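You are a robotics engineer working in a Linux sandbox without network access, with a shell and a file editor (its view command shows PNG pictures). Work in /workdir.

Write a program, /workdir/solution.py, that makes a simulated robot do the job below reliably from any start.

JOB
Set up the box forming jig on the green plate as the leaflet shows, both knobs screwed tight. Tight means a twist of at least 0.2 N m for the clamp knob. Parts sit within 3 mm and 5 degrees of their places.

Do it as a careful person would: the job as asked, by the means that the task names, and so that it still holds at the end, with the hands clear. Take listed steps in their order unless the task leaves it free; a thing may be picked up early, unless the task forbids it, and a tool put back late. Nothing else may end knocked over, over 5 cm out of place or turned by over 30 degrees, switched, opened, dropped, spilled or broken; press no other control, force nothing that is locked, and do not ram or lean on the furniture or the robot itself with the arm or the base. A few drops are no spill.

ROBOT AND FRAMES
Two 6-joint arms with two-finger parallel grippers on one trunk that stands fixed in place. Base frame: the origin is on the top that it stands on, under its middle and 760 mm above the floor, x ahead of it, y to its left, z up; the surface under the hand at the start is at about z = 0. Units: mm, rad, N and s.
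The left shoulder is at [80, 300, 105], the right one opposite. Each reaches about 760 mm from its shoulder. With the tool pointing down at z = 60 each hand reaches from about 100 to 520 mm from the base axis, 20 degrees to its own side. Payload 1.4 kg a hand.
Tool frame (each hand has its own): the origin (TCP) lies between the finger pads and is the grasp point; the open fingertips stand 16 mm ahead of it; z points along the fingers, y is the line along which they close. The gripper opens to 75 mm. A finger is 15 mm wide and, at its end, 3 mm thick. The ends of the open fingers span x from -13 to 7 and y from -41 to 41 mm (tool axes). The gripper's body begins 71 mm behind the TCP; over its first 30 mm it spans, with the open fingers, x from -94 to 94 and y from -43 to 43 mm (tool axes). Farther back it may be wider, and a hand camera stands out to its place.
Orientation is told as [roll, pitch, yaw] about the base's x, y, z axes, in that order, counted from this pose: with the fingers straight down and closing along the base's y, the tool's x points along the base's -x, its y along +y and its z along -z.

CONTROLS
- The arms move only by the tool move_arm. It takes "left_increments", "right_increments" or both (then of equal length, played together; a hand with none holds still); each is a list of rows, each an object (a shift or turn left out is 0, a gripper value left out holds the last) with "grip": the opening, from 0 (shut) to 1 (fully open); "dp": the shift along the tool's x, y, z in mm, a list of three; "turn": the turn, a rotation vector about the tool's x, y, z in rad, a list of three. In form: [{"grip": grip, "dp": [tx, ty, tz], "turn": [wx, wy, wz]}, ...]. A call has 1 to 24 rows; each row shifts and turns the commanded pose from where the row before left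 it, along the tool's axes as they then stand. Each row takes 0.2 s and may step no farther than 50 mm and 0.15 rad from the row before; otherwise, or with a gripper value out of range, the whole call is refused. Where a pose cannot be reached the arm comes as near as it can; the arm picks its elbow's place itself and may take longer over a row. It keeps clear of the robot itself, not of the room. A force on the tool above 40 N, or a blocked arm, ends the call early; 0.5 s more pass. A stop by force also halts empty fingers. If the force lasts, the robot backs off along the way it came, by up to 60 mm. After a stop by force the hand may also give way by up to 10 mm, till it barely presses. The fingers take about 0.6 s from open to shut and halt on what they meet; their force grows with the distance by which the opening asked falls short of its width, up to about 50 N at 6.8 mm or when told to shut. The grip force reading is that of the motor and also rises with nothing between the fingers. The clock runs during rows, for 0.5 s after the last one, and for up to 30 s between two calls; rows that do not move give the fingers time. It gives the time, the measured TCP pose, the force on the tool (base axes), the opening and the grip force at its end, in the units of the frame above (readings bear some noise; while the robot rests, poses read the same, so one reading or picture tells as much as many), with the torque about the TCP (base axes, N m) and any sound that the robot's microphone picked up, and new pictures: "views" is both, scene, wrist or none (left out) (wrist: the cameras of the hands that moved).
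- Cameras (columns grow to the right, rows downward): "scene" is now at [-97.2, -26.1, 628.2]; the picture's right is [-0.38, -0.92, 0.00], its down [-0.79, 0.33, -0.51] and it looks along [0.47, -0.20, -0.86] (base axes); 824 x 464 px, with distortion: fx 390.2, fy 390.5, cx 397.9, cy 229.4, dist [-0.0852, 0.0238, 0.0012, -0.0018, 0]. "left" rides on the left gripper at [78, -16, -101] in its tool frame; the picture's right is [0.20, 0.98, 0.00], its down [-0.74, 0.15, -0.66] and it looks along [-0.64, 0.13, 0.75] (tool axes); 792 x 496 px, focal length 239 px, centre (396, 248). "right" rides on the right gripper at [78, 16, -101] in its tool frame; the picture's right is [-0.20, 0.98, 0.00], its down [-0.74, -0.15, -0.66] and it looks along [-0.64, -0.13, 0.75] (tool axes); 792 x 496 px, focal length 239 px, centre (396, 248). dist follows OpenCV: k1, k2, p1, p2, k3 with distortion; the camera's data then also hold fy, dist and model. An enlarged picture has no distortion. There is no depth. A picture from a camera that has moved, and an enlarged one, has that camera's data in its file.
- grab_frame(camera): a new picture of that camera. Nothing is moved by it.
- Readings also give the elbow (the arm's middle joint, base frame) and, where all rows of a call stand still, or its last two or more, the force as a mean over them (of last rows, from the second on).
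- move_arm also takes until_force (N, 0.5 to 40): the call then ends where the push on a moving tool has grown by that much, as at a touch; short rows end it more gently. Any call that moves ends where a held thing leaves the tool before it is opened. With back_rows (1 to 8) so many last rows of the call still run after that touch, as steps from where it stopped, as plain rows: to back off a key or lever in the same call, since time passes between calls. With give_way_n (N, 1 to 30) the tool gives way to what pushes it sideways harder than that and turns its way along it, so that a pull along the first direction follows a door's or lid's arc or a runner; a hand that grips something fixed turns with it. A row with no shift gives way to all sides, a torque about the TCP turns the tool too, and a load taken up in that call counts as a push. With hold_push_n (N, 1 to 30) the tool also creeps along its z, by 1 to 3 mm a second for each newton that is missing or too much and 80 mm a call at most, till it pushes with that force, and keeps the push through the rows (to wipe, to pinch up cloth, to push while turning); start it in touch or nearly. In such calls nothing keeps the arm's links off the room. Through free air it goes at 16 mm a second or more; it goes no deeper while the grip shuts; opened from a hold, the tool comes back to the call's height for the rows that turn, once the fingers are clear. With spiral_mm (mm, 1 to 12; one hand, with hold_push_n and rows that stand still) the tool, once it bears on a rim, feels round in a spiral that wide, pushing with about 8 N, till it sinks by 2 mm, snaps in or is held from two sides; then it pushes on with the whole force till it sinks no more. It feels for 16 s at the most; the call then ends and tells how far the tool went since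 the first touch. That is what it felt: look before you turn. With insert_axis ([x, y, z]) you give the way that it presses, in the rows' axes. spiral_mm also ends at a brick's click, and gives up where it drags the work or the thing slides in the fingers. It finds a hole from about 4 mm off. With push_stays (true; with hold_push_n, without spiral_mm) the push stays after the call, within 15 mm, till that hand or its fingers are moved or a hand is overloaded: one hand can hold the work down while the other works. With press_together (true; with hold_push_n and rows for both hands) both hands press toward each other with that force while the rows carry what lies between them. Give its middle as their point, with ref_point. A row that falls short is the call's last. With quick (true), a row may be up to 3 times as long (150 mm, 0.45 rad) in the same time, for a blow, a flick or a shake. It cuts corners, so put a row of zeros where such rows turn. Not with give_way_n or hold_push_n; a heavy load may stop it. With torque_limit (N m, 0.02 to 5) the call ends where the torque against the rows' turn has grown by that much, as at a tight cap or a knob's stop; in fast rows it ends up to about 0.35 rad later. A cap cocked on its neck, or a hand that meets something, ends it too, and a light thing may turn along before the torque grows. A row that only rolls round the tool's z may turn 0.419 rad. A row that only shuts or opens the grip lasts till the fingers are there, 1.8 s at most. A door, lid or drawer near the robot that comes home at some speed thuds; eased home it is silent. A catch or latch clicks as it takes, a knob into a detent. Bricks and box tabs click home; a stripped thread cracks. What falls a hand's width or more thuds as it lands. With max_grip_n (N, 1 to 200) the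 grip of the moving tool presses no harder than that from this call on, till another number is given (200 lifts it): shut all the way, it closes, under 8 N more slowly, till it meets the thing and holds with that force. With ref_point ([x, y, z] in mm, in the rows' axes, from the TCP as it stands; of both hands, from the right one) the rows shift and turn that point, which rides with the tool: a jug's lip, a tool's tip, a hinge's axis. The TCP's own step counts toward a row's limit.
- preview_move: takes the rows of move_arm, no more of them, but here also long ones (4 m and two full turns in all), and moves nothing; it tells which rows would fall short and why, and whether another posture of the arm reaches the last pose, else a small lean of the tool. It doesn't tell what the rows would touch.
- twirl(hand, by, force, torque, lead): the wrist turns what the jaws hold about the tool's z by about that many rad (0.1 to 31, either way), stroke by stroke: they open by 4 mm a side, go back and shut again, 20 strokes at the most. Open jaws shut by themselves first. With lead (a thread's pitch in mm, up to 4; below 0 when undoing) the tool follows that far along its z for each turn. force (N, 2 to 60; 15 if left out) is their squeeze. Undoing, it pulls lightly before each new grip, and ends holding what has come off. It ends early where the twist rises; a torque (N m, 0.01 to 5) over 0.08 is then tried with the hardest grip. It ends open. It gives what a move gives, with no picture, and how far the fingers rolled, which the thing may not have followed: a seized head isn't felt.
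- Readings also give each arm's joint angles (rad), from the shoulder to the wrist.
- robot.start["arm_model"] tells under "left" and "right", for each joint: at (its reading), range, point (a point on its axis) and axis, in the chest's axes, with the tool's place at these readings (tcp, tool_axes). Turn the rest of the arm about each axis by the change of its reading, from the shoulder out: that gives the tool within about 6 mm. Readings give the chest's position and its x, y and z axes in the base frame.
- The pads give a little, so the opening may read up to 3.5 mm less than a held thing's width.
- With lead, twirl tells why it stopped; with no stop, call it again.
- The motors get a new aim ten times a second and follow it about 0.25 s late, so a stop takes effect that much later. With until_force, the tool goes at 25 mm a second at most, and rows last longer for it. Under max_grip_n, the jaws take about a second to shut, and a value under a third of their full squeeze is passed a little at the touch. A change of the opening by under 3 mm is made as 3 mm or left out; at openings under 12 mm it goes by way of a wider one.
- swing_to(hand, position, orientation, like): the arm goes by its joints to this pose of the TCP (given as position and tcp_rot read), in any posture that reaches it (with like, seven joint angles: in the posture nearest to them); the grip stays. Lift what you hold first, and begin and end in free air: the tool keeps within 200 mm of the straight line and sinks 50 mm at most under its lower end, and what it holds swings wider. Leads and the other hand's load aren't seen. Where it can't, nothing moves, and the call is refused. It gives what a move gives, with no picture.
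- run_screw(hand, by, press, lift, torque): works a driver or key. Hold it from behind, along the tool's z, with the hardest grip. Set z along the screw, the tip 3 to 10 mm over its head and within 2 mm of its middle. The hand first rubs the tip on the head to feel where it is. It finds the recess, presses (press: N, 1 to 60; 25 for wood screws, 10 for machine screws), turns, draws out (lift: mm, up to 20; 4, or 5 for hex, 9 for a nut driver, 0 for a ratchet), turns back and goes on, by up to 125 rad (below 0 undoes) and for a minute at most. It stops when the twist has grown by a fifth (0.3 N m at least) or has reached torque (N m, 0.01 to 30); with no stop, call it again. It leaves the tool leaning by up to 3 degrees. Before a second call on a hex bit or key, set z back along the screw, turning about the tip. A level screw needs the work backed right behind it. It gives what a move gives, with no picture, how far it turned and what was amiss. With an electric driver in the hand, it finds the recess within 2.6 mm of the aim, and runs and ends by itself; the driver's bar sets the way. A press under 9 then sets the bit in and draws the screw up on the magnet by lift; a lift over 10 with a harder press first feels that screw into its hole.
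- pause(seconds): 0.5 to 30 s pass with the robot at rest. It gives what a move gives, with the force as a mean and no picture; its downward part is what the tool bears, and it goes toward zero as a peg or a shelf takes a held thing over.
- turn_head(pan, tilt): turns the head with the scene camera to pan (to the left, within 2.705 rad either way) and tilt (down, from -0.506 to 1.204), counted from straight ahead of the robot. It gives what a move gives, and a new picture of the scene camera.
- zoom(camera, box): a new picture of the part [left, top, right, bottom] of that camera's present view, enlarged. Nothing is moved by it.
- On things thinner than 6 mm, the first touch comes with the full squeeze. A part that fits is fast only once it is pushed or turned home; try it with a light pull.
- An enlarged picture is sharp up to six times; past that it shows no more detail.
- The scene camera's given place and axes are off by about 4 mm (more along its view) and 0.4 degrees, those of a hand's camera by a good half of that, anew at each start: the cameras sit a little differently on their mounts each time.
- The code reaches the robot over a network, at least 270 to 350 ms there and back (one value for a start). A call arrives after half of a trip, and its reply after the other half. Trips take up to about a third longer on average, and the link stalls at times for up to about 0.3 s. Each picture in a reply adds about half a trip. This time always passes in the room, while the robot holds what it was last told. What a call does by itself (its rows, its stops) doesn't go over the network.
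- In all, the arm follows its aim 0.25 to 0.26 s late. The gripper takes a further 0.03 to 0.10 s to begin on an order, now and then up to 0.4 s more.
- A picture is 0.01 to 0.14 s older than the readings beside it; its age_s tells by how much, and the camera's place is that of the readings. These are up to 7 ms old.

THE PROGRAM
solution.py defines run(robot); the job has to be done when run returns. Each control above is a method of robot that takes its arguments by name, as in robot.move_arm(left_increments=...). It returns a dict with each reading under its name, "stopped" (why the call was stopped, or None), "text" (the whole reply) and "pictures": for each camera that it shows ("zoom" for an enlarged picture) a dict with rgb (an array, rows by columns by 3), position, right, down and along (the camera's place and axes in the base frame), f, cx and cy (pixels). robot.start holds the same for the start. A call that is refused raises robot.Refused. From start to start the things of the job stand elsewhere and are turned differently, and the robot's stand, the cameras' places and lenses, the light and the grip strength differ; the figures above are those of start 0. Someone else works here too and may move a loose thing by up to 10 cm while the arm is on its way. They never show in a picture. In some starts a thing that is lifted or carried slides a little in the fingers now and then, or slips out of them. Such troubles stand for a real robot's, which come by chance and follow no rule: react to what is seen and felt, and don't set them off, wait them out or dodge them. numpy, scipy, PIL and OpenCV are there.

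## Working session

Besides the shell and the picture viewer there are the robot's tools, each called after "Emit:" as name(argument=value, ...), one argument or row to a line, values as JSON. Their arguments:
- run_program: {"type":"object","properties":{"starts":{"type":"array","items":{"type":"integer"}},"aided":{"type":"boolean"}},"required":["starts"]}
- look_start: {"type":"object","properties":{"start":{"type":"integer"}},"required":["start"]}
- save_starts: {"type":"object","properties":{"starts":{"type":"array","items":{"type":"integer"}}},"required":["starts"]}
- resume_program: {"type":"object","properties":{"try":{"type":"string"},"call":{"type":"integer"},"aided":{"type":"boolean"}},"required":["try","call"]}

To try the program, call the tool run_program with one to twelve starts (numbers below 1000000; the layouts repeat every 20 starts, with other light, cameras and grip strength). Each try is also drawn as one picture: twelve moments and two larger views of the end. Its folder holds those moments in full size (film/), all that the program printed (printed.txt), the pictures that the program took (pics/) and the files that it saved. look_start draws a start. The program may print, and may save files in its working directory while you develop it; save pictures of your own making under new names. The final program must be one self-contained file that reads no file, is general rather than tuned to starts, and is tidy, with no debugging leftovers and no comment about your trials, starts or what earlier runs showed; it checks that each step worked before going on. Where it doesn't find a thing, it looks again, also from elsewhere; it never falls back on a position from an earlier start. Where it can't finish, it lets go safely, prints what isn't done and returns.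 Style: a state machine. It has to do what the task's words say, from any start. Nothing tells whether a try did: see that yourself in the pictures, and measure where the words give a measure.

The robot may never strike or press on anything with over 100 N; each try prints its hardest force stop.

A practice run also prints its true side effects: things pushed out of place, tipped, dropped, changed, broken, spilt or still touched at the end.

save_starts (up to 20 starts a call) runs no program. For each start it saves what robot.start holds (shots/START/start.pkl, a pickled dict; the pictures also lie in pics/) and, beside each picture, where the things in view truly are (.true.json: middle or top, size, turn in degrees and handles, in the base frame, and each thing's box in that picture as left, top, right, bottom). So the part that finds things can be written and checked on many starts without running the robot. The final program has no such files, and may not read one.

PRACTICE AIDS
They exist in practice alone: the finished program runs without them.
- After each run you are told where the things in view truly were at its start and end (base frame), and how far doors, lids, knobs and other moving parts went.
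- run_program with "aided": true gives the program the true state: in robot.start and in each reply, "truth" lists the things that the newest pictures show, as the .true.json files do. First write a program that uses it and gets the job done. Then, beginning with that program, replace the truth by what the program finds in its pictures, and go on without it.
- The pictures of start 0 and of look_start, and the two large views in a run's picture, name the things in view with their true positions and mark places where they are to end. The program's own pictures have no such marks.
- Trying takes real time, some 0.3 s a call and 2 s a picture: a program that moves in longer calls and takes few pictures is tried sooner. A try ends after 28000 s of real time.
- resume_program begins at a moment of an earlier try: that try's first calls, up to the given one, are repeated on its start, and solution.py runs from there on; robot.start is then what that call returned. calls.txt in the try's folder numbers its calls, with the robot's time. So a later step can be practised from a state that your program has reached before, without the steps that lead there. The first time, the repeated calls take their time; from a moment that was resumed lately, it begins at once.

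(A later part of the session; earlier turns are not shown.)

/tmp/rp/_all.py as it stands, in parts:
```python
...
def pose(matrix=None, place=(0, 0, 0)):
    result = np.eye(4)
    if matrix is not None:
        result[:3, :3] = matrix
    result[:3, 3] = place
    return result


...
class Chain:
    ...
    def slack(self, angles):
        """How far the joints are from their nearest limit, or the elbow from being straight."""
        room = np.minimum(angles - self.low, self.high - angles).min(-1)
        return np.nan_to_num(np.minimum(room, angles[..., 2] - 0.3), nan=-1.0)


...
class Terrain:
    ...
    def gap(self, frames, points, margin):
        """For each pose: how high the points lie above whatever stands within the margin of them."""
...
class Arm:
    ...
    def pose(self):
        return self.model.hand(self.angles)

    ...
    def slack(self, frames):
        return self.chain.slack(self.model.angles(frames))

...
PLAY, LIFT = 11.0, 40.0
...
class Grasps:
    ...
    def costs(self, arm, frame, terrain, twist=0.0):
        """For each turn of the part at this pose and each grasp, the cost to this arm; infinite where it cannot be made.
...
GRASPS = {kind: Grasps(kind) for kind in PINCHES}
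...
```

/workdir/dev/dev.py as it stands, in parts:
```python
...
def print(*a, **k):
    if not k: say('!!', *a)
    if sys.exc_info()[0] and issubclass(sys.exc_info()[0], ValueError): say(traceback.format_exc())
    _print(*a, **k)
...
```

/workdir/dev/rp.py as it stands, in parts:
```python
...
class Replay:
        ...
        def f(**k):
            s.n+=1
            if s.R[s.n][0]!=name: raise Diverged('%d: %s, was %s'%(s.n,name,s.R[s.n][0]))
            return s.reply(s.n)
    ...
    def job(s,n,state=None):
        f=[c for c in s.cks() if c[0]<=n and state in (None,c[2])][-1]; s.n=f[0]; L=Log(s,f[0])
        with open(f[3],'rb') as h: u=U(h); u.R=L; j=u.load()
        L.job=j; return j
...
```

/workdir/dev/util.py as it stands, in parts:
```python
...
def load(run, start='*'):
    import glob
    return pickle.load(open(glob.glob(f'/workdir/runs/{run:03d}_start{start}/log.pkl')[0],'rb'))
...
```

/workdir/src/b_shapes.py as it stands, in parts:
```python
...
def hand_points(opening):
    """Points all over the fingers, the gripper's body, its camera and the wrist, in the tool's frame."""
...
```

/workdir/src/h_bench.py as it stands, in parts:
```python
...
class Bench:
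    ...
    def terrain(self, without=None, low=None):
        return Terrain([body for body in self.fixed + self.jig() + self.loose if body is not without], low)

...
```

```bash
cd /workdir && cat dev/dev.py dev/rp.py dev/m.py dev/mont.py build.sh
```

```text
# ---------------------------------------------------------------- development wrapper
import sys, pickle, time, os, glob, traceback
np.set_printoptions(linewidth=200, suppress=True, precision=1)
np.set_printoptions(legacy='1.25')
def dg(t): return np.concatenate([t[:3], t[3:] / DEG])
class Log:
    def __init__(s, robot, n0=0):
        s.r = robot; s.start = robot.start; s.last = robot.start; s.Refused = robot.Refused; s.n = n0; s.notes = []
    def __getattr__(s, name):
        def f(**k):
            r = getattr(s.r, name)(**k); s.n += 1
            if 'replay' not in vars(type(s.r)):
                with open('replies.pkl', 'ab') as f: pickle.dump((s.n, name, k, {q: ({c: {a: b for a, b in p.items() if a != 'rgb'} for c, p in v.items()} if q == 'pictures' else v) for q, v in r.items()}), f)
            if 'left_position' in r or 'right_position' in r: s.last = {**s.last, **r}
            odd = {q: v for q, v in r.items() if v and 'joints allow' not in q and not q.startswith(('left_', 'right_', 'chest', 'head')) and q not in ('t', 'text', 'pictures', 'truth')}
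            if odd: say('   #%d %s' % (s.n, name), str(odd.get('stopped') or odd)[:110])
            return r
        return f
class P(pickle.Pickler):
    def persistent_id(s, o):
        if isinstance(o, Log): return ('robot',)
        if isinstance(o, type) and globals().get(o.__name__) is o and o.__module__ == __name__: return ('class', o.__name__)
        if isinstance(o, Shape):
            for k, v in SHAPES.items():
                if v is o: return ('shape', k)
        if isinstance(o, Fit): return ('none',)
class U(pickle.Unpickler):
    def persistent_load(s, p):
        return {'robot': lambda: s.R, 'class': lambda: globals()[p[1]], 'shape': lambda: SHAPES[p[1]], 'none': lambda: None}[p[0]]()
OUT = []
def say(*a):
    with open('log.txt', 'a') as f: print(*a, file=f)
def overlay(fits, name):
    pics = list(dict.fromkeys(p for fit in fits for p, _ in fit.views)); ims = []
    for pic in pics:
        k = 2 if pic.size[0] < 1000 else 1
        im = cv2.resize(pic.rgb[..., ::-1], None, fx=k, fy=k, interpolation=cv2.INTER_CUBIC).copy()
        for s in [s for fit in fits for s in fit.sights if s.picture is pic]:
            px = s.locate()[0]; sure = s.sure
            for p, u in zip(px, sure):
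                cv2.circle(im, tuple((((p + 0.5) * k - 0.5) * 16).round().astype(int)), 16, (0, 255, 0) if u > 0.5 else (0, 0, 255), -1, cv2.LINE_AA, 4)
        cv2.imwrite(name + 'z' * len(ims) + '.jpg', im, [cv2.IMWRITE_JPEG_QUALITY, 85]); ims.append(im)
def sup(fit, *b): return '%.2f/%d' % fit.support(*b)
_look = Bench.look
def look(self, arm, focus=None, *a, **k):
    t0 = time.process_time(); J = self.robot.job
    V = _look(self, arm, focus, *a, **k); C = V.mapping
    n = self.robot.n; overlay([V.fit] + ([V.held] if arm.load else []), 'v%03d' % n)
    line = '  v%d %.1fs plate %s C %s' % (n, time.process_time() - t0, sup(V.fit, self.plate), dg(difference(C @ arm.pose, arm.pose)))
    if focus: line += ' focus %s at %s tilt %.1f' % (sup(V.fit, focus), focus.pose[:3, 3], tilt_of(focus.pose) / DEG)
    if focus and J.state == 'release': line += ' seat %s' % dg(difference(focus.pose, J.plan.target))
    if arm.load: line += ' held %s slip %s off %s' % (sup(V.held), dg(difference(arm.load.pose @ inverse(arm.load.taken), np.eye(4))), dg(difference(inverse(C) @ arm.pose @ arm.load.pose, J.plan.target)))
    low = ['%s:%s' % (getattr(b, 'kind', 'plate'), sup(V.fit, b)) for b in V.fit.bodies if V.fit.support(b)[0] < 0.4 and V.fit.support(b)[1] > 30]
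    say(line, 'LOW' if low else '', *low)
    return V
Bench.look = look
_spot = Bench.spot
def spot(self, finder, *a, **k):
    t0 = time.process_time(); old = list(self.loose); _spot(self, finder, *a, **k)
    f = Fit([(finder.picture, finder.camera)], self.jig() + self.loose, {finder.camera: spread(0.01, 0.01, 0.001, 0.001)}).solve(0); overlay([f], 's%03d' % self.robot.n)
    tr = self.robot.last.get('truth') or []
    say('  s%d %.1fs plate' % (self.robot.n, time.process_time() - t0), self.plate.pose[:3, 3], '%.1f' % (yaw_of(self.plate.pose) / DEG), *['| %s %s t%.0f q%.2f' % (p.kind, p.pose[:3, 3].round(), tilt_of(p.pose) / DEG, p.quality) for p in self.loose if p not in old],
        'MISSING' * any(self.missing(k) for k in PINCHES), *[k for k in PINCHES if self.missing(k)])
    if getattr(self, 'check', None): say('  seated', *[sup(self.check, b) for b in self.check.bodies]); self.check = None
Bench.spot = spot
_print = print
def print(*a, **k):
    if not k: say('!!', *a)
    if sys.exc_info()[0] and issubclass(sys.exc_info()[0], ValueError): say(traceback.format_exc())
    _print(*a, **k)
_step = Job.step
def step(self):
    R = self.robot; R.job = self
    with open('ck%03d_%s.pkl' % (R.n, self.state), 'wb') as f: P(f).dump(self)
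    st = self.state; say('#%d t=%.0f %s' % (R.n, R.last['t'], st)); t0 = time.process_time()
    _step(self)
    if st in ('choose', 'approach') and self.state in ('approach', 'grip') and self.plan:
        T = self.plan; say('%s %s %s cost %.1f w %s steep %.0f from %s to %s %s %.1fs' % ('==' if st == 'choose' else '  =', T.part.kind, T.arm.name, T.cost, T.width, math.acos(min(1, -(T.part.pose @ T.grasp)[2, 2])) / DEG, T.part.pose[:3, 3], T.target[:3, 3], 'slot' if T.slot else 'STAGE', time.process_time() - t0))
    if st == 'tighten' and hasattr(self, 'twists'): say('  twists', np.round(np.array(self.twists) * 100)); del self.twists
    if st in ('insert', 'thread') and self.plan.arm.load: say('  height %.1f' % self.height(), R.last[self.plan.arm.name + '_ft_force'])
Job.step = step
def run(robot):
    R = Log(robot)
    if RESUME:
        d, n = RESUME; R.n = n
        with open(sorted(glob.glob('/workdir/runs/%s*/ck%03d_*.pkl' % (d, n)), key=os.path.getmtime)[-1], 'rb') as f:
            u = U(f); u.R = R; job = u.load()
    else: job = Job(R)
    R.job = job
    try: (experiment if EXPERIMENT else Job.run)(job)
    finally: say('end t=%.0f calls %d' % (R.last['t'], R.n))
"""Replay tool: from rp import *; looks(run) yields (job, arm, focus, pictures...)"""
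import sys,os,glob,pickle,json,re,types
import numpy as np, cv2
sys.path.insert(0,'/workdir/dev')
from mont import mont
code=''.join(open(f).read() for f in sorted(glob.glob('/workdir/src/[a-z]_*.py'))+['/workdir/dev/dev.py'])+'\nRESUME=None;EXPERIMENT=False\n'
os.makedirs('/tmp/rp',exist_ok=True); os.chdir('/tmp/rp'); open('/tmp/rp/_all.py','w').write(code)
exec(compile(code,'/tmp/rp/_all.py','exec'),globals())
class Refused(Exception): pass
class Diverged(Exception): pass
class Replay:
    replay=True; Refused=Refused
    def __init__(s,d):
        s.d=d=glob.glob('/workdir/runs/%s*'%d)[0]; s.R={}
        files=[f for f in sorted(glob.glob(d+'/pics/*.png'),key=lambda f:int(f.split('/')[-1].split('_')[0])) if '/000_' not in f]
        s.old=not os.path.exists(d+'/replies.pkl')
        if s.old:
            for l in open(d+'/calls.txt'):
                w=l.split(); r={}; k={}
                if w[3] in('grab_frame','zoom','turn_head'):
                    f=files.pop(0); c=f.split('_')[-1][:-4]; r={'pictures':{c:{**json.load(open(f[:-3]+'json')),'file':f}}}; k={'camera':c}
                s.R[int(w[0])]=(w[3],k,r)
        with open('/dev/null' if s.old else d+'/replies.pkl','rb') as f:
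            while True:
                try: n,name,k,r=pickle.load(f)
                except EOFError: break
                for c,p in (r.get('pictures') or {}).items(): p['file']=files.pop(0); assert c in p['file'].split('/')[-1]
                s.R[n]=(name,k,r)
        s.start=pickle.load(open('/workdir/shots/%d/start.pkl'%(int(d.split('start')[-1])%20),'rb')); s.n=0
    def reply(s,n):
        r=dict(s.R[n][2]); r['pictures']={c:{**p,'rgb':cv2.imread(p['file'])[...,::-1].copy()} for c,p in (r.get('pictures') or {}).items()}
        return r
    def __getattr__(s,name):
        def f(**k):
            s.n+=1
            if s.R[s.n][0]!=name: raise Diverged('%d: %s, was %s'%(s.n,name,s.R[s.n][0]))
            return s.reply(s.n)
        return f
    def cks(s): return sorted((int(m.group(1)),os.path.getmtime(f),m.group(2),f) for f in glob.glob(s.d+'/ck*.pkl') for m in [re.search(r'ck(\d+)_(\w+)',f)])
    def job(s,n,state=None):
        f=[c for c in s.cks() if c[0]<=n and state in (None,c[2])][-1]; s.n=f[0]; L=Log(s,f[0])
        with open(f[3],'rb') as h: u=U(h); u.R=L; j=u.load()
        L.job=j; return j
    def at_look(s,n):
        """job as it was when the picture of call n (grab_frame) was asked for"""
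        while s.R[n][0]=='zoom': n-=1
        j=s.job(n-1)
        for m in range(s.n+1,n):
            if s.R[m][0]=='move_arm':
                for a in j.arms:
                    if a.name+'_increments' in s.R[m][1]: a.note(s.R[m][2])
        s.n=j.robot.n=n-1
        if s.old:
            a=[a for a in j.arms if a.name==s.R[n][1]['camera']][0]; a.angles=a.chain.angles(Picture(s.reply(n)['pictures'][a.name]).told@inverse(a.model.mount))
            if j.state=='approach': a.width=j.plan.width+PLAY
        return j,[a for a in j.arms if a.name==s.R[n][1]['camera']][0]
def relook(R,n):
    j,a=R.at_look(n); b=j.bench; focus=j.plan.part if j.state in('approach','grip','release') else None
    if j.state=='release':
        focus.pose,focus.doubt=j.plan.target,spread(2,3,3,12 if focus.kind=='knob' else 3); b.loose.append(focus); a.width=a.load.width+PLAY; a.load=None
    if j.state=='tighten':
        focus=next(s for s in b.slots if s.part and not s.done).part; focus.doubt=spread(.5,4,.5,14); a.width=42
    return j,a,focus,b.look(a,focus)
def looks_of(R,kind):
    k=None; st=None
    for l in open(R.d+'/log.txt'):
        m=re.match(r'== (\w+)',l); k=m.group(1) if m else k
        m=re.match(r'#\d+ t=\d+ (\w+)',l); st=m.group(1) if m else st
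        m=re.match(r'  v(\d+)',l)
        if m and k==kind: yield int(m.group(1)),st
def tail():
    print_=_print; print_(open('/tmp/rp/log.txt').read(),end=''); os.remove('/tmp/rp/log.txt')
if os.path.exists('log.txt'): os.remove('log.txt')
print=_print
import sys,cv2,glob,numpy as np
sys.path.insert(0,'/workdir/dev')
from mont import mont
# m.py run cols x0,y0,x1,y1 n n n
d=glob.glob('/workdir/runs/%s*'%sys.argv[1])[0]; box=[int(v) for v in sys.argv[3].split(',')]
ims=[cv2.imread(d+'/v%03d.jpg'%int(n))[box[1]:box[3],box[0]:box[2]] for n in sys.argv[4:]]
c=int(sys.argv[2]); s=min(1,1500/(c*ims[0].shape[1]))
mont([cv2.resize(i,None,fx=s,fy=s,interpolation=cv2.INTER_AREA) for i in ims],c,'/workdir/out/a.png')
import sys, cv2, numpy as np
def mont(files, cols, out, w=None):
    ims=[cv2.imread(f) if isinstance(f,str) else f for f in files]
    if w: ims=[cv2.resize(i,(w,int(i.shape[0]*w/i.shape[1])),interpolation=cv2.INTER_AREA) for i in ims]
    H=max(i.shape[0] for i in ims); W=max(i.shape[1] for i in ims)
    rows=(len(ims)+cols-1)//cols
    M=np.zeros((rows*H,cols*W,3),np.uint8)
    for k,i in enumerate(ims):
        r,c=divmod(k,cols); M[r*H:r*H+i.shape[0],c*W:c*W+i.shape[1]]=i
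    cv2.imwrite(out,M)
if __name__=='__main__':
    mont(sys.argv[4:],int(sys.argv[2]),sys.argv[1],int(sys.argv[3]) or None)
#!/bin/bash
# build.sh [run call [experiment]]   |   build.sh final
cd /workdir
if [ "$1" = final ]; then cat src/[a-z]_*.py > solution.py; exit; fi
{ cat src/[a-z]_*.py dev/dev.py
  if [ -n "$2" ]; then echo "RESUME = ('$1', $2)"; else echo "RESUME = None"; fi
  if [ -n "$3" ]; then echo "EXPERIMENT = True"; cat dev/$3.py; else echo "EXPERIMENT = False"; fi
} > solution.py
```

```bash
cd /workdir && grep -n "" runs/018_start57/log.txt | awk '/knob/{f=1} 1' | sed -n '1,6p' | cut -c1-600; echo ...; grep -n "== knob" runs/018_start57/log.txt | cut -c1-200; tail -60 runs/018_start57/log.txt | cut -c1-260
```

```text
1:#0 t=0 survey
2:  s6 11.6s plate [286.7 -63.4   0. ] -90.3 | former [ 358. -348.    6.] t0 q0.73 | stick [ 212. -359.    3.] t0 q0.59 | block [286. 142.   4.] t0 q0.71 | block [220. 214.   5.] t1 q0.68 | block [286. 214.   6.] t0 q0.70 | block [219. 142.   6.] t1 q0.68 | fence [345. 178.   5.] t3 q0.78 | fence [396. 177.   7.] t1 q0.75 | knob [ 249. -319.    7.] t0 q0.70 | knob [ 180. -233.   21.] t90 q0.53 
3:#6 t=11 calibrate
4:  v9 0.3s plate 0.74/563 C [0.  0.1 0.  0.  0.  0. ] 
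5:  v11 0.2s plate 0.75/517 C [-0.9 -0.1  0.3 -0.  -0.  -0.2] 
6:  v16 0.3s plate 0.73/600 C [-0.   0.1  0.   0.   0.  -0. ] 
...
100:== knob right cost 1.9 w 26 steep 3 from [ 253.9 -325.6    3.4] to [215.7 -63.   32. ] slot 1.5s
144:== knob left cost 14.9 w 26 steep 25 from [332.8 244.   11.6] to [285.5 -18.    8. ] STAGE 1.2s
190:== knob right cost 2.2 w 26 steep 20 from [ 173.5 -226.4    3.9] to [355.  -63.4  32. ] slot 0.3s
198:== knob left cost 16.0 w 26 steep 26 from [331.9 243.3  13.5] to [284.2 -18.    8. ] STAGE 1.2s
  s315 6.8s plate [285.2 -63.    0. ] -90.3 | knob [368. 269.  20.] t90 q0.45 
#315 t=662 choose
#315 t=662 search
  s321 6.2s plate [285.2 -63.    0. ] -90.3 | knob [332. 244.  13.] t69 q0.50 
  s326 0.2s plate [285.2 -63.    0. ] -90.3 
  v329 0.4s plate 0.46/94 C [ 0.3 -0.  -0.4  0.2 -0.1  0.1] 
  s329 6.9s plate [285.2 -63.    0. ] -90.3 MISSING knob
  v331 0.4s plate 0.67/260 C [ 0.5  0.1  0.4  0.  -0.   0.4] 
  s331 7.3s plate [285.2 -63.    0. ] -90.3 | knob [191.  31.  42.] t90 q0.47 
  v333 0.1s plate 0.00/0 C [ 0.  0.  0. -0. -0.  0.] 
  v337 0.5s plate 0.81/252 C [ 0.9  0.2  0.2  0.1 -0.1 -0.1] 
  v339 0.4s plate 0.82/266 C [ 1.3 -0.4  0.4 -0.  -0.  -0.1] 
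  v341 0.3s plate 0.00/0 C [ 0.3 -0.5  0.4 -0.1 -0.1 -0. ] 
  v343 0.5s plate 0.72/214 C [ 0.5  0.  -0.3 -0.1 -0.1  0.2] LOW knob:0.31/66
  v345 0.5s plate 0.75/215 C [ 1.1 -1.3  0.3 -0.1  0.  -0.2] LOW stick:0.20/86
  v347 0.4s plate 0.81/103 C [ 0.6 -0.1  0.1 -0.1  0.  -0.2] LOW stick:0.12/94
#347 t=761 survey
  s352 12.2s plate [283.7 -63.6   0. ] -90.3 | former [ 356. -348.    5.] t0 q0.73 | stick [ 209. -359.    3.] t0 q0.58 | knob [ 179. -234.   18.] t90 q0.55 
  seated 0.77/322 0.73/151 0.81/139 0.81/126 0.77/139 0.83/133 0.81/149 0.70/74
#352 t=768 choose
#352 t=768 search
  s357 8.2s plate [283.7 -63.6   0. ] -90.3 | knob [332. 262.  20.] t108 q0.46 
  s362 0.2s plate [283.7 -63.6   0. ] -90.3 
  v365 0.4s plate 0.74/116 C [ 1.5  0.6 -0.4  0.3 -0.1  0.1] 
  s365 7.2s plate [283.7 -63.6   0. ] -90.3 | knob [322. 269.  17.] t90 q0.46 
  v367 0.4s plate 0.73/153 C [ 1.   1.   0.7  0.  -0.2  0.3] LOW knob:0.39/66
  v369 0.1s plate 0.00/0 C [-0.  0.  0. -0. -0.  0.] 
  v373 0.4s plate 0.82/297 C [ 1.6  0.8  0.3  0.1 -0.2  0.1] 
  v375 0.4s plate 0.81/163 C [ 2.1 -0.3  0.5 -0.   0.  -0. ] 
  v377 0.2s plate 0.00/0 C [ 0.3 -0.1  0.1 -0.  -0.  -0. ] 
  v379 0.4s plate 0.74/207 C [ 1.3  0.7 -0.2 -0.1 -0.1  0.1] 
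  v381 0.6s plate 0.75/275 C [ 1.6  0.3  0.3 -0.1  0.   0.1] 
  v383 0.3s plate 0.81/7 C [ 0.5 -0.7  0.  -0.  -0.1 -0.1] 
#383 t=865 survey
  s388 10.8s plate [284. -63.   0.] -90.3 | former [ 356. -348.    5.] t0 q0.74 | stick [ 209. -358.   47.] t121 q0.64 | knob [ 179. -233.   18.] t90 q0.54 
  seated 0.77/322 0.74/151 0.80/139 0.81/127 0.76/139 0.82/134 0.81/149 0.72/74
#388 t=872 choose
#388 t=872 search
  s393 8.0s plate [284. -63.   0.] -90.3 | knob [330. 242.  15.] t69 q0.50 
  s398 0.2s plate [284. -63.   0.] -90.3 
  v400 0.4s plate 0.57/135 C [ 0.9  0.2  0.1  0.1 -0.1  0.3] 
  s400 7.2s plate [284. -63.   0.] -90.3 | knob [ 173. -226.    4.] t20 q0.46 
#400 t=912 choose
== knob right cost 2.2 w 26 steep 20 from [ 173.5 -226.4    3.9] to [355.  -63.4  32. ] slot 0.3s
#400 t=912 approach
  v406 0.6s plate 0.82/156 C [ 1.5 -0.5 -0.5 -0.1  0.1  0.2] focus 0.47/138 at [ 173.5 -226.4    3.9] tilt 20.5 
  s406 7.2s plate [284. -63.   0.] -90.3 | knob [ 179. -232.   18.] t90 q0.44 
#406 t=935 choose
#406 t=935 search
  s413 7.3s plate [284. -63.   0.] -90.3 | knob [332. 243.  14.] t69 q0.47 
#413 t=954 choose
== knob left cost 16.0 w 26 steep 26 from [331.9 243.3  13.5] to [284.2 -18.    8. ] STAGE 1.2s
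#413 t=954 approach
  v417 0.4s plate 0.80/3 C [ 0.5  0.8  0.9 -0.   0.  -0. ] focus 0.48/91 at [334.8 249.8  19. ] tilt 79.2 
  s417 6.7s plate [284. -63.   0.] -90.3 | knob [328. 269.  27.] t90 q0.48 
#417 t=972 choose
#417 t=972 search
#417 t=972 finish
!! Not done: knob, former, stick.
end t=988 calls 420
```

```bash
cd /workdir && ls runs/018_start57 | grep -v "^ck\|^v" ; cat shots/17/pics/000_scene.true.json | python3 -c "
import json,sys
d=json.load(sys.stdin)
for t in (d if isinstance(d,list) else d.get('things',d)): print(t)
" | cut -c1-260
```

```text
calls.txt
film
film.png
log.txt
pics
printed.txt
replies.pkl
s006.jpg
s275.jpg
s280.jpg
s283.jpg
s306.jpg
s311.jpg
s315.jpg
s321.jpg
s326.jpg
s329.jpg
s331.jpg
s352.jpg
s357.jpg
s362.jpg
s365.jpg
s388.jpg
s393.jpg
s398.jpg
s400.jpg
s406.jpg
s413.jpg
s417.jpg
solution.py
{'name': 'jig plate', 'centre': [290.0, -55.0, 19.0], 'size': [274.0, 180.0, 38.0], 'yaw': -90.0, 'tilt': 0, 'foot_top_z': [0.0, 39.0], 'box': [306, 197, 457, 297]}
{'name': 'corner block', 'centre': [220.0, 221.0, 23.0], 'size': [44.0, 44.0, 30.0], 'yaw': -90.0, 'tilt': 0, 'foot_top_z': [8.0, 38.0], 'box': [215, 280, 246, 310]}
{'name': 'corner block', 'centre': [220.0, 149.0, 23.0], 'size': [44.0, 44.0, 30.0], 'yaw': -90.0, 'tilt': 0, 'foot_top_z': [8.0, 38.0], 'box': [257, 273, 286, 303]}
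{'name': 'corner block', 'centre': [286.0, 221.0, 23.0], 'size': [44.0, 44.0, 30.0], 'yaw': 0.0, 'tilt': 0, 'foot_top_z': [8.0, 38.0], 'box': [216, 248, 247, 280]}
{'name': 'corner block', 'centre': [286.0, 149.0, 23.0], 'size': [44.0, 44.0, 30.0], 'yaw': -90.0, 'tilt': 0, 'foot_top_z': [8.0, 38.0], 'box': [256, 242, 285, 271]}
{'name': 'side fence', 'centre': [344.0, 185.0, 20.0], 'size': [116.0, 30.0, 24.0], 'yaw': -90.0, 'tilt': 0, 'foot_top_z': [8.0, 32.0], 'box': [221, 222, 284, 250]}
{'name': 'side fence', 'centre': [397.0, 185.0, 20.0], 'size': [116.0, 30.0, 24.0], 'yaw': -90.0, 'tilt': 0, 'foot_top_z': [8.0, 32.0], 'box': [222, 201, 283, 228]}
{'name': 'former block', 'centre': [362.0, -338.0, 34.0], 'size': [178.0, 108.0, 50.0], 'yaw': 108.0, 'tilt': 0, 'foot_top_z': [8.0, 59.0], 'box': [454, 157, 542, 227]}
{'name': 'creasing stick', 'centre': [213.0, -347.0, 59.0], 'size': [21.0, 21.0, 102.0], 'yaw': -90.0, 'tilt': 0, 'foot_top_z': [8.0, 110.0], 'box': [529, 225, 540, 250]}
{'name': 'clamp knob', 'centre': [177.0, -228.0, 14.0], 'size': [28.0, 28.0, 21.0], 'yaw': 87.0, 'tilt': 90, 'foot_top_z': [-6.0, 33.0], 'box': [472, 269, 489, 285]}
{'name': 'clamp knob', 'centre': [253.0, -311.0, 19.0], 'size': [28.0, 28.0, 21.0], 'yaw': 94.0, 'tilt': 0, 'foot_top_z': [8.0, 29.0], 'box': [501, 226, 517, 240]}
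{'name': 'front wall', 'centre': [392.0, 358.0, 20.0], 'handles': [[380.0, 344.0, 24.0]], 'moves': 'turns', 'axis': [-0.77, 0.64, 0.0], 'pivot': [408.0, 376.0, 15.0], 'now': 13.0, 'shut_open': [90.0, 0.0], 'box': [126, 196, 206, 270]}
{'name': 'far front hook tab', 'centre': [405.0, 350.0, 12.0], 'handles': [[413.0, 336.0, 12.0]], 'moves': 'turns', 'axis': [-0.77, -0.64, -0.02], 'pivot': [391.0, 362.0, 12.0], 'now': -0.0, 'shut_open': [90.0, 0.0], 'box': [171, 225, 185, 239]}
{'name': 'far front hook tab', 'centre': [476.0, 292.0, 26.0], 'handles': [[487.0, 281.0, 32.0]], 'moves': 'turns', 'axis': [-0.63, -0.75, 0.21], 'pivot': [461.0, 299.0, 20.0], 'now': 20.0, 'shut_open': [90.0, 0.0], 'box': [193, 180, 211, 202]}
{'name': 'near lid corner tab', 'centre': [393.0, 349.0, 3.0], 'handles': [[403.0, 337.0, 3.0]], 'moves': 'turns', 'axis': [-0.8, -0.6, 0.0], 'pivot': [383.0, 364.0, 3.0], 'now': 0.0, 'shut_open': [90.0, 0.0], 'box': [170, 227, 188, 243]}
{'name': 'near lid corner tab', 'centre': [384.0, 345.0, 2.0], 'handles': [[394.0, 334.0, 2.0]], 'moves': 'turns', 'axis': [-0.79, -0.62, 0.0], 'pivot': [373.0, 360.0, 2.0], 'now': 0.0, 'shut_open': [90.0, 0.0], 'box': [170, 231, 190, 247]}
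```

```bash
cd /workdir && python3 - <<'E'
import cv2
im=cv2.imread('runs/018_start57/s406.jpg'); print(im.shape)
a=cv2.imread('runs/018_start57/s006.jpg'); print(a.shape)
cv2.imwrite('out/a.png',cv2.resize(a,None,fx=0.7,fy=0.7,interpolation=cv2.INTER_AREA))
E
ls runs/018_start57/v40*
```

```text
(992, 1584, 3)
(1065, 1892, 3)
runs/018_start57/v400.jpg
runs/018_start57/v406.jpg
runs/018_start57/v406z.jpg
```

View /workdir/out/a.png

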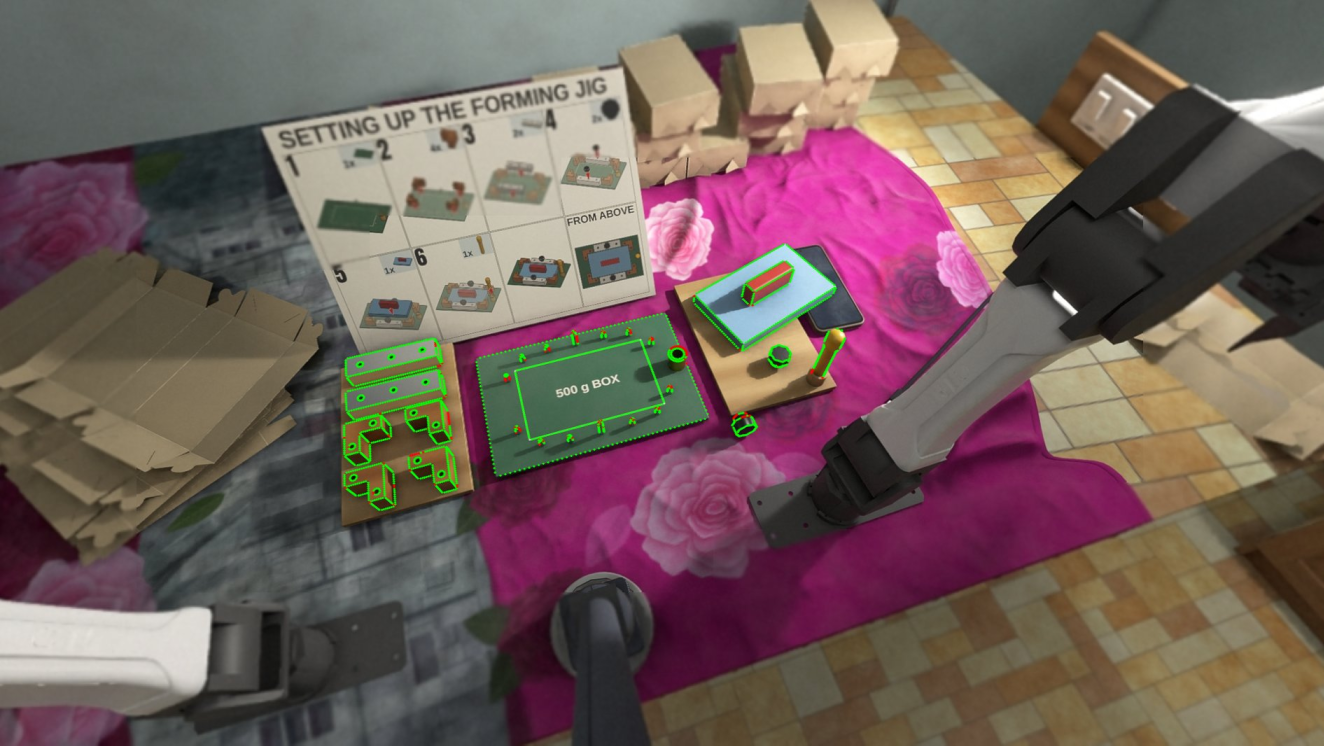

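View /workdir/runs/018_start57/v406z.jpg

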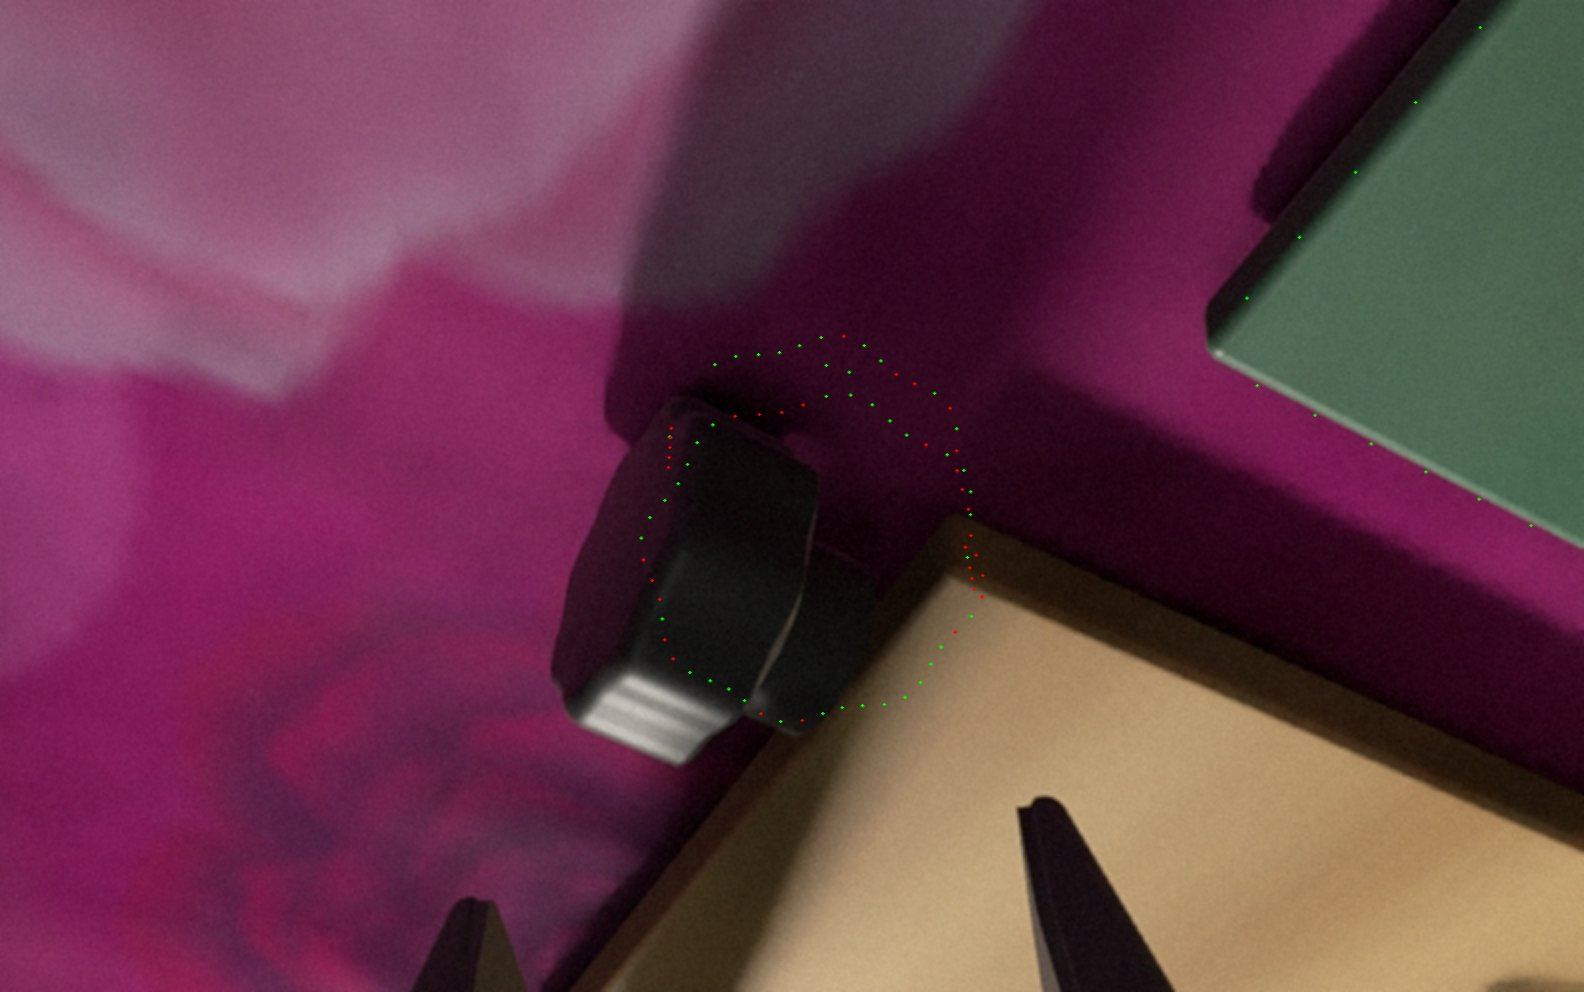

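```bash
cd /workdir && cat > /tmp/a.py <<'E'
exec(open('/workdir/dev/rp.py').read())
R=Replay('018_start57')
j=R.job(352,'choose'); b=j.bench
k=[p for p in b.loose if p.kind=='knob'][0]
print(k.pose.round(2)); print([a.chain.foot for a in j.arms]); print(j.arms[1].chain.low,j.arms[1].chain.high)
G=GRASPS['knob']; print(len(G.frames)); print([ (round(math.degrees(math.atan2(f[0,2],-f[2,2]))), round(f[1,1]), f[:3,3].round(1)) for f in G.frames])
src=b.terrain(k,k)
for a in j.arms:
    c=G.costs(a,k.pose,src); print(a.name,np.isfinite(c).sum(),c.min())
    tools=(k.pose@G.turns)[:,None]@G.frames
    steep=np.degrees(np.arccos(-tools[...,2,2])); sl=a.slack(tools); lifted=tools.copy(); lifted[...,2,3]+=40; sl2=a.slack(lifted)
    pts=hand_points(26+PLAY); f,bd=pts[pts[:,2]>-40],pts[pts[:,2]<=-40]
    g1=src.gap(tools,f,2); g2=src.gap(tools,bd,6)-4
    for t,i in zip(*np.nonzero((steep<58)&(np.minimum(sl,sl2)>0.0))): print(t,i,'steep %.0f slack %.2f %.2f gap %.1f %.1f cost %.1f'%(steep[t,i],sl[t,i],sl2[t,i],g1[t,i],g2[t,i],c[t,i]))
E
python3 /tmp/a.py | cut -c1-1500 | head -70
```

```text
[[   0.    -0.    -1.   178.8]
 [   0.3   -1.     0.  -234.4]
 [  -1.    -0.3    0.    18.3]
 [   0.     0.     0.     1. ]]
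[array([ 59.9, 299.9,   0. ]), array([  59.9, -300.1,    0. ])]
[-3.  -3.1 -0.2 -2.9 -1.5 -2.1] [2.6 0.5 2.8 0.2 1.5 2.1]
96
[(180, -1, array([0. , 0. , 7.5])), (180, -1, array([0. , 0. , 3.5])), (180, 1, array([0. , 0. , 7.5])), (180, 1, array([0. , 0. , 3.5])), (165, -1, array([-1.7,  0. ,  7.7])), (165, -1, array([-2.7,  0. ,  3.9])), (165, 1, array([-1.7,  0. ,  7.7])), (165, 1, array([-2.7,  0. ,  3.9])), (150, -1, array([-3.2,  0. ,  8.4])), (150, -1, array([-5.2,  0. ,  4.9])), (150, 1, array([-3.2,  0. ,  8.4])), (150, 1, array([-5.2,  0. ,  4.9])), (135, -1, array([-4.6,  0. ,  9.4])), (135, -1, array([-7.4,  0. ,  6.6])), (135, 1, array([-4.6,  0. ,  9.4])), (135, 1, array([-7.4,  0. ,  6.6])), (120, -1, array([-5.6,  0. , 10.8])), (120, -1, array([-9.1,  0. ,  8.8])), (120, 1, array([-5.6,  0. , 10.8])), (120, 1, array([-9.1,  0. ,  8.8])), (105, -1, array([-6.3,  0. , 12.3])), (105, -1, array([-10.1,   0. ,  11.3])), (105, 1, array([-6.3,  0. , 12.3])), (105, 1, array([-10.1,   0. ,  11.3])), (90, -1, array([-6.5,  0. , 14. ])), (90, -1, array([-10.5,   0. ,  14. ])), (90, 1, array([-6.5,  0. , 14. ])), (90, 1, array([-10.5,   0. ,  14. ])), (75, -1, array([-6.3,  0. , 15.7])), (75, -1, array([-10.1,   0. ,  16.7])), (75, 1, array([-6.3,  0. , 15.7])), (75, 1, array([-10.1,   0. ,  16.7])), (60, -1, array([-5.6,  0. , 17.2])), (60, -1, array([-9.1,  0. , 19.2])), (60, 1, array([-5.6,  0. , 17.2])), (60, 1, array([-9.1,  0. , 19.2])), (45, -1, array([-4.6,  0. , 18.6])), (45, -1, array([-7.4,  0. , 21.4])), (45, 1, array([-4.6,  0. , 18.6])), (45, 1, array([-7.4,  0. , 21.4])), (30, -1, 
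left 0 inf
1 18 steep 41 slack 0.14 0.14 gap -8.9 2.4 cost inf
1 19 steep 41 slack 0.14 0.13 gap -5.9 1.6 cost inf
1 20 steep 32 slack 0.59 0.48 gap -8.3 -6.6 cost inf
1 21 steep 32 slack 0.59 0.48 gap -4.9 -4.4 cost inf
1 22 steep 32 slack 0.30 0.30 gap -8.3 25.3 cost inf
1 23 steep 32 slack 0.30 0.29 gap -4.9 28.7 cost inf
1 24 steep 29 slack 0.73 0.72 gap -7.0 2.1 cost inf
1 25 steep 29 slack 0.74 0.72 gap -3.5 5.6 cost inf
1 26 steep 29 slack 0.41 0.41 gap -7.0 31.6 cost inf
1 27 steep 29 slack 0.41 0.41 gap -3.5 35.1 cost inf
1 28 steep 32 slack 0.65 0.65 gap -8.3 20.7 cost inf
1 29 steep 32 slack 0.65 0.65 gap -4.9 24.1 cost inf
1 30 steep 32 slack 0.49 0.49 gap -8.3 -52.0 cost inf
1 31 steep 32 slack 0.50 0.49 gap -4.9 -48.6 cost inf
1 32 steep 41 slack 0.57 0.58 gap -8.9 19.5 cost inf
1 33 steep 41 slack 0.57 0.57 gap -5.9 22.6 cost inf
1 34 steep 41 slack 0.57 0.57 gap -8.9 -84.0 cost inf
1 35 steep 41 slack 0.57 0.57 gap -5.9 -81.0 cost inf
1 36 steep 52 slack 0.50 0.50 gap -8.9 -93.6 cost inf
1 37 steep 52 slack 0.49 0.49 gap -6.4 -91.1 cost inf
1 38 steep 52 slack 0.65 0.65 gap -8.9 -122.8 cost inf
1 39 steep 52 slack 0.66 0.65 gap -6.4 -114.6 cost inf
5 60 steep 52 slack 0.65 0.65 gap -8.9 -122.8 cost inf
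5 61 steep 52 slack 0.66 0.65 gap -6.4 -114.6 cost inf
5 62 steep 52 slack 0.50 0.50 gap -8.9 -93.6 cost inf
5 63 steep 52 slack 0.49 0.49 gap -6.4 -91.1 cost inf
5 64 steep 41 slack 0.57 0.57 gap -8.9 -84.0 cost inf
5 65 steep 41 slack 0.57 0.57 gap -5.9 -81.0 cost inf
5 66 steep 41 slack 0.57 0.58 gap -8.9 19.5 cost inf
5 67 steep 41 slack 0.57 0.57 gap -5.9 22.6 cost inf
5 68 steep 32 slack 0.49 0.49 gap -8.3 -52.0 cost inf
5 69 steep 32 slack 0.50 0.49 gap -4.9 -48.6 cost inf
5 70 steep 32 slack 0.65 0.65 gap -8.3 20.7 cost inf
5 71 steep 32 slack 0.65 0.65 gap -4.9 24.1 cost inf
5 72 steep 29 slack 0.41 0.41 gap -7.0 31.6 cost inf
5 73 steep 29 slack 0.41 0.41 gap -3.5 35.1 cost inf
5 74 steep 29 slack 0.73 0.72 gap -7.0 2.1 cost inf
5 75 steep 29 slack 0.74 0.72 gap -3.5 5.6 cost inf
5 76 steep 32 slack 0.30 0.30 gap -8.3 25.3 cost inf
5 77 steep 32 slack 0.30 0.29 gap -4.9 28.7 cost inf
5 78 steep 32 slack 0.59 0.48 gap -8.3 -6.6 cost inf
5 79 steep 32 slack 0.59 0.48 gap -4.9 -4.4 cost inf
5 80 steep 41 slack 0.14 0.14 gap -8.9 2.4 cost inf
5 81 steep 41 slack 0.14 0.13 gap -5.9 1.6 cost inf
right 0 inf
0 12 steep 47 slack 0.29 0.13 gap -5.6 -35.5 cost inf
0 13 steep 47 slack 0.27 0.12 gap -2.9 -32.8 cost inf
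0 16 steep 34 slack 0.42 0.25 gap -5.6 -5.7 cost inf
0 17 steep 34 slack 0.41 0.23 gap -2.3 -2.4 cost inf
0 20 steep 22 slack 0.54 0.35 gap -4.9 -14.1 cost inf
0 21 steep 22 slack 0.52 0.34 gap -1.2 -10.3 cost inf
0 24 steep 16 slack 0.45 0.44 gap -3.5 -32.2 cost inf
0 25 steep 16 slack 0.47 0.42 gap 0.3 -28.3 cost inf
0 28 steep 22 slack 0.33 0.49 gap -4.9 -60.6 cost inf
0 29 steep 22 slack 0.34 0.48 gap -1.2 -56.9 cost inf
0 30 steep 22 slack 0.12 0.12 gap -4.9 -92.3 cost inf
0 31 steep 22 slack 0.14 0.13 gap -1.2 -88.6 cost inf
0 32 steep 34 slack 0.23 0.36 gap -5.6 -93.5 cost inf
0 33 steep 34 slack 0.24 0.35 gap -2.3 -90.2 cost inf
0 34 steep 34 slack 0.12 0.11 gap -5.6 -113.1 cost inf
0 35 steep 34 slack 0.14 0.09 gap -2.3 -109.8 cost inf
```

```bash
cd /workdir && for s in 42 43 44 47 50 51 53; do echo "--- $s"; grep -n -B3 "^!! Set" runs/018_start$s/log.txt | grep -v "^--" | cut -c1-230 | head -14; done
```

```text
--- 42
95-  height -0.8 [5.6, 0.2, 1.3]
96-#163 t=268 release
97-  v166 0.4s plate 0.82/252 C [ 0.2 -0.   0.   0.2  0.  -0. ] focus 0.75/140 at [ 357.7 -164.6   12.4] tilt 1.7 seat [-0.8 -5.2  4.4 -1.7  0.  -0.4] 
98:!! Setback in state release: the fence does not sit in its place
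--- 43
--- 44
55-#84 t=161 approach
56-  v87 0.5s plate 0.58/166 C [ 0.6  0.4  0.2 -0.1 -0.   0.1] focus 0.06/108 at [283.4 245.2   8.4] tilt 0.5 LOW block:0.06/108
57-  s87 5.9s plate [243.4 -63.9   0. ] 9.0 MISSING block
58:!! Setback in state approach: the block is not where it was
218-#558 t=1035 insert
219-  height 4.7 [-2.8, -2.3, 4.9]
220-#562 t=1044 retry
221:!! Setback in state retry: the stick does not go in
258-  height 18.9 [-0.1, 1.1, 12.2]
259-#612 t=1099 release
260-  v616 0.6s plate 0.70/91 C [ 1.1  0.8  1.   0.  -0.3  0.1] focus 0.22/196 at [ 206.9 -342.1   11.7] tilt 0.0 seat [ 0.  0.  0.  0. -0.  0.] LOW stick:0.22/196
261:!! Setback in state release: the stick is not where it was put
335-  = stick left cost 2.7 w 20.5 steep 38 from [ 213.5 -290.     2.3] to [367.5 -42.6   8. ] slot 0.8s
336-#726 t=1346 grip
--- 47
86-#141 t=239 approach
87-  v147 0.2s plate 0.00/0 C [ 0.1  0.1  0.2  0.  -0.  -0. ] focus 0.67/122 at [399.2  85.6  10.8] tilt 1.1 
88-  s147 4.9s plate [ 292.2 -155.    -0. ] -90.1 MISSING fence
89:!! Setback in state approach: the fence is not where it was
96-#155 t=278 approach
97-  v159 0.2s plate 0.00/0 C [ 1.1  0.5 -0.1  0.  -0.1 -0.1] focus 0.65/160 at [399.2  84.1   9.5] tilt 0.9 
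98-  s159 6.3s plate [ 290.5 -155.8   -0. ] -90.0 MISSING fence
99:!! Setback in state approach: the fence is not where it was
--- 50
--- 51
97-  height -0.4 [0.2, -0.8, 0.7]
98-#166 t=248 release
99-  v169 0.4s plate 0.81/223 C [-0.3  0.2 -0.1  0.1 -0.   0.1] focus 0.75/139 at [ 310.9 -162.7   10.4] tilt 1.1 seat [-0.8 -2.6  2.4 -1.  -0.4 -0.3] 
100:!! Setback in state release: the fence does not sit in its place
198-  height 0.5 [0.2, 0.7, 9.9]
199-#520 t=913 release
200-  v524 0.7s plate 0.63/190 C [ 0.1 -1.7  0.1 -0.1  0.1  0.1] focus 0.81/164 at [ 221.7 -271.4   11. ] tilt 0.0 seat [-4.2  0.1  3.   0.   0.   0. ] 
201:!! Setback in state release: the stick does not sit in its place
275-  = stick right cost 0.7 w 20.5 steep 17 from [ 233.6 -288.2   10.4] to [ 228.3 -271.4    8. ] slot 1.1s
276-#588 t=1060 grip
277-  v592 0.7s plate 0.53/192 C [-0.9 -1.3 -0.3  0.   0.2  0.1] focus 0.53/182 at [ 235.5 -286.8   11.1] tilt 6.1 
278:!! Setback in state grip: the jaws have missed the stick
342-  height 2.4 [-1.4, -0.1, 9.8]
343-#678 t=1216 release
--- 53
```

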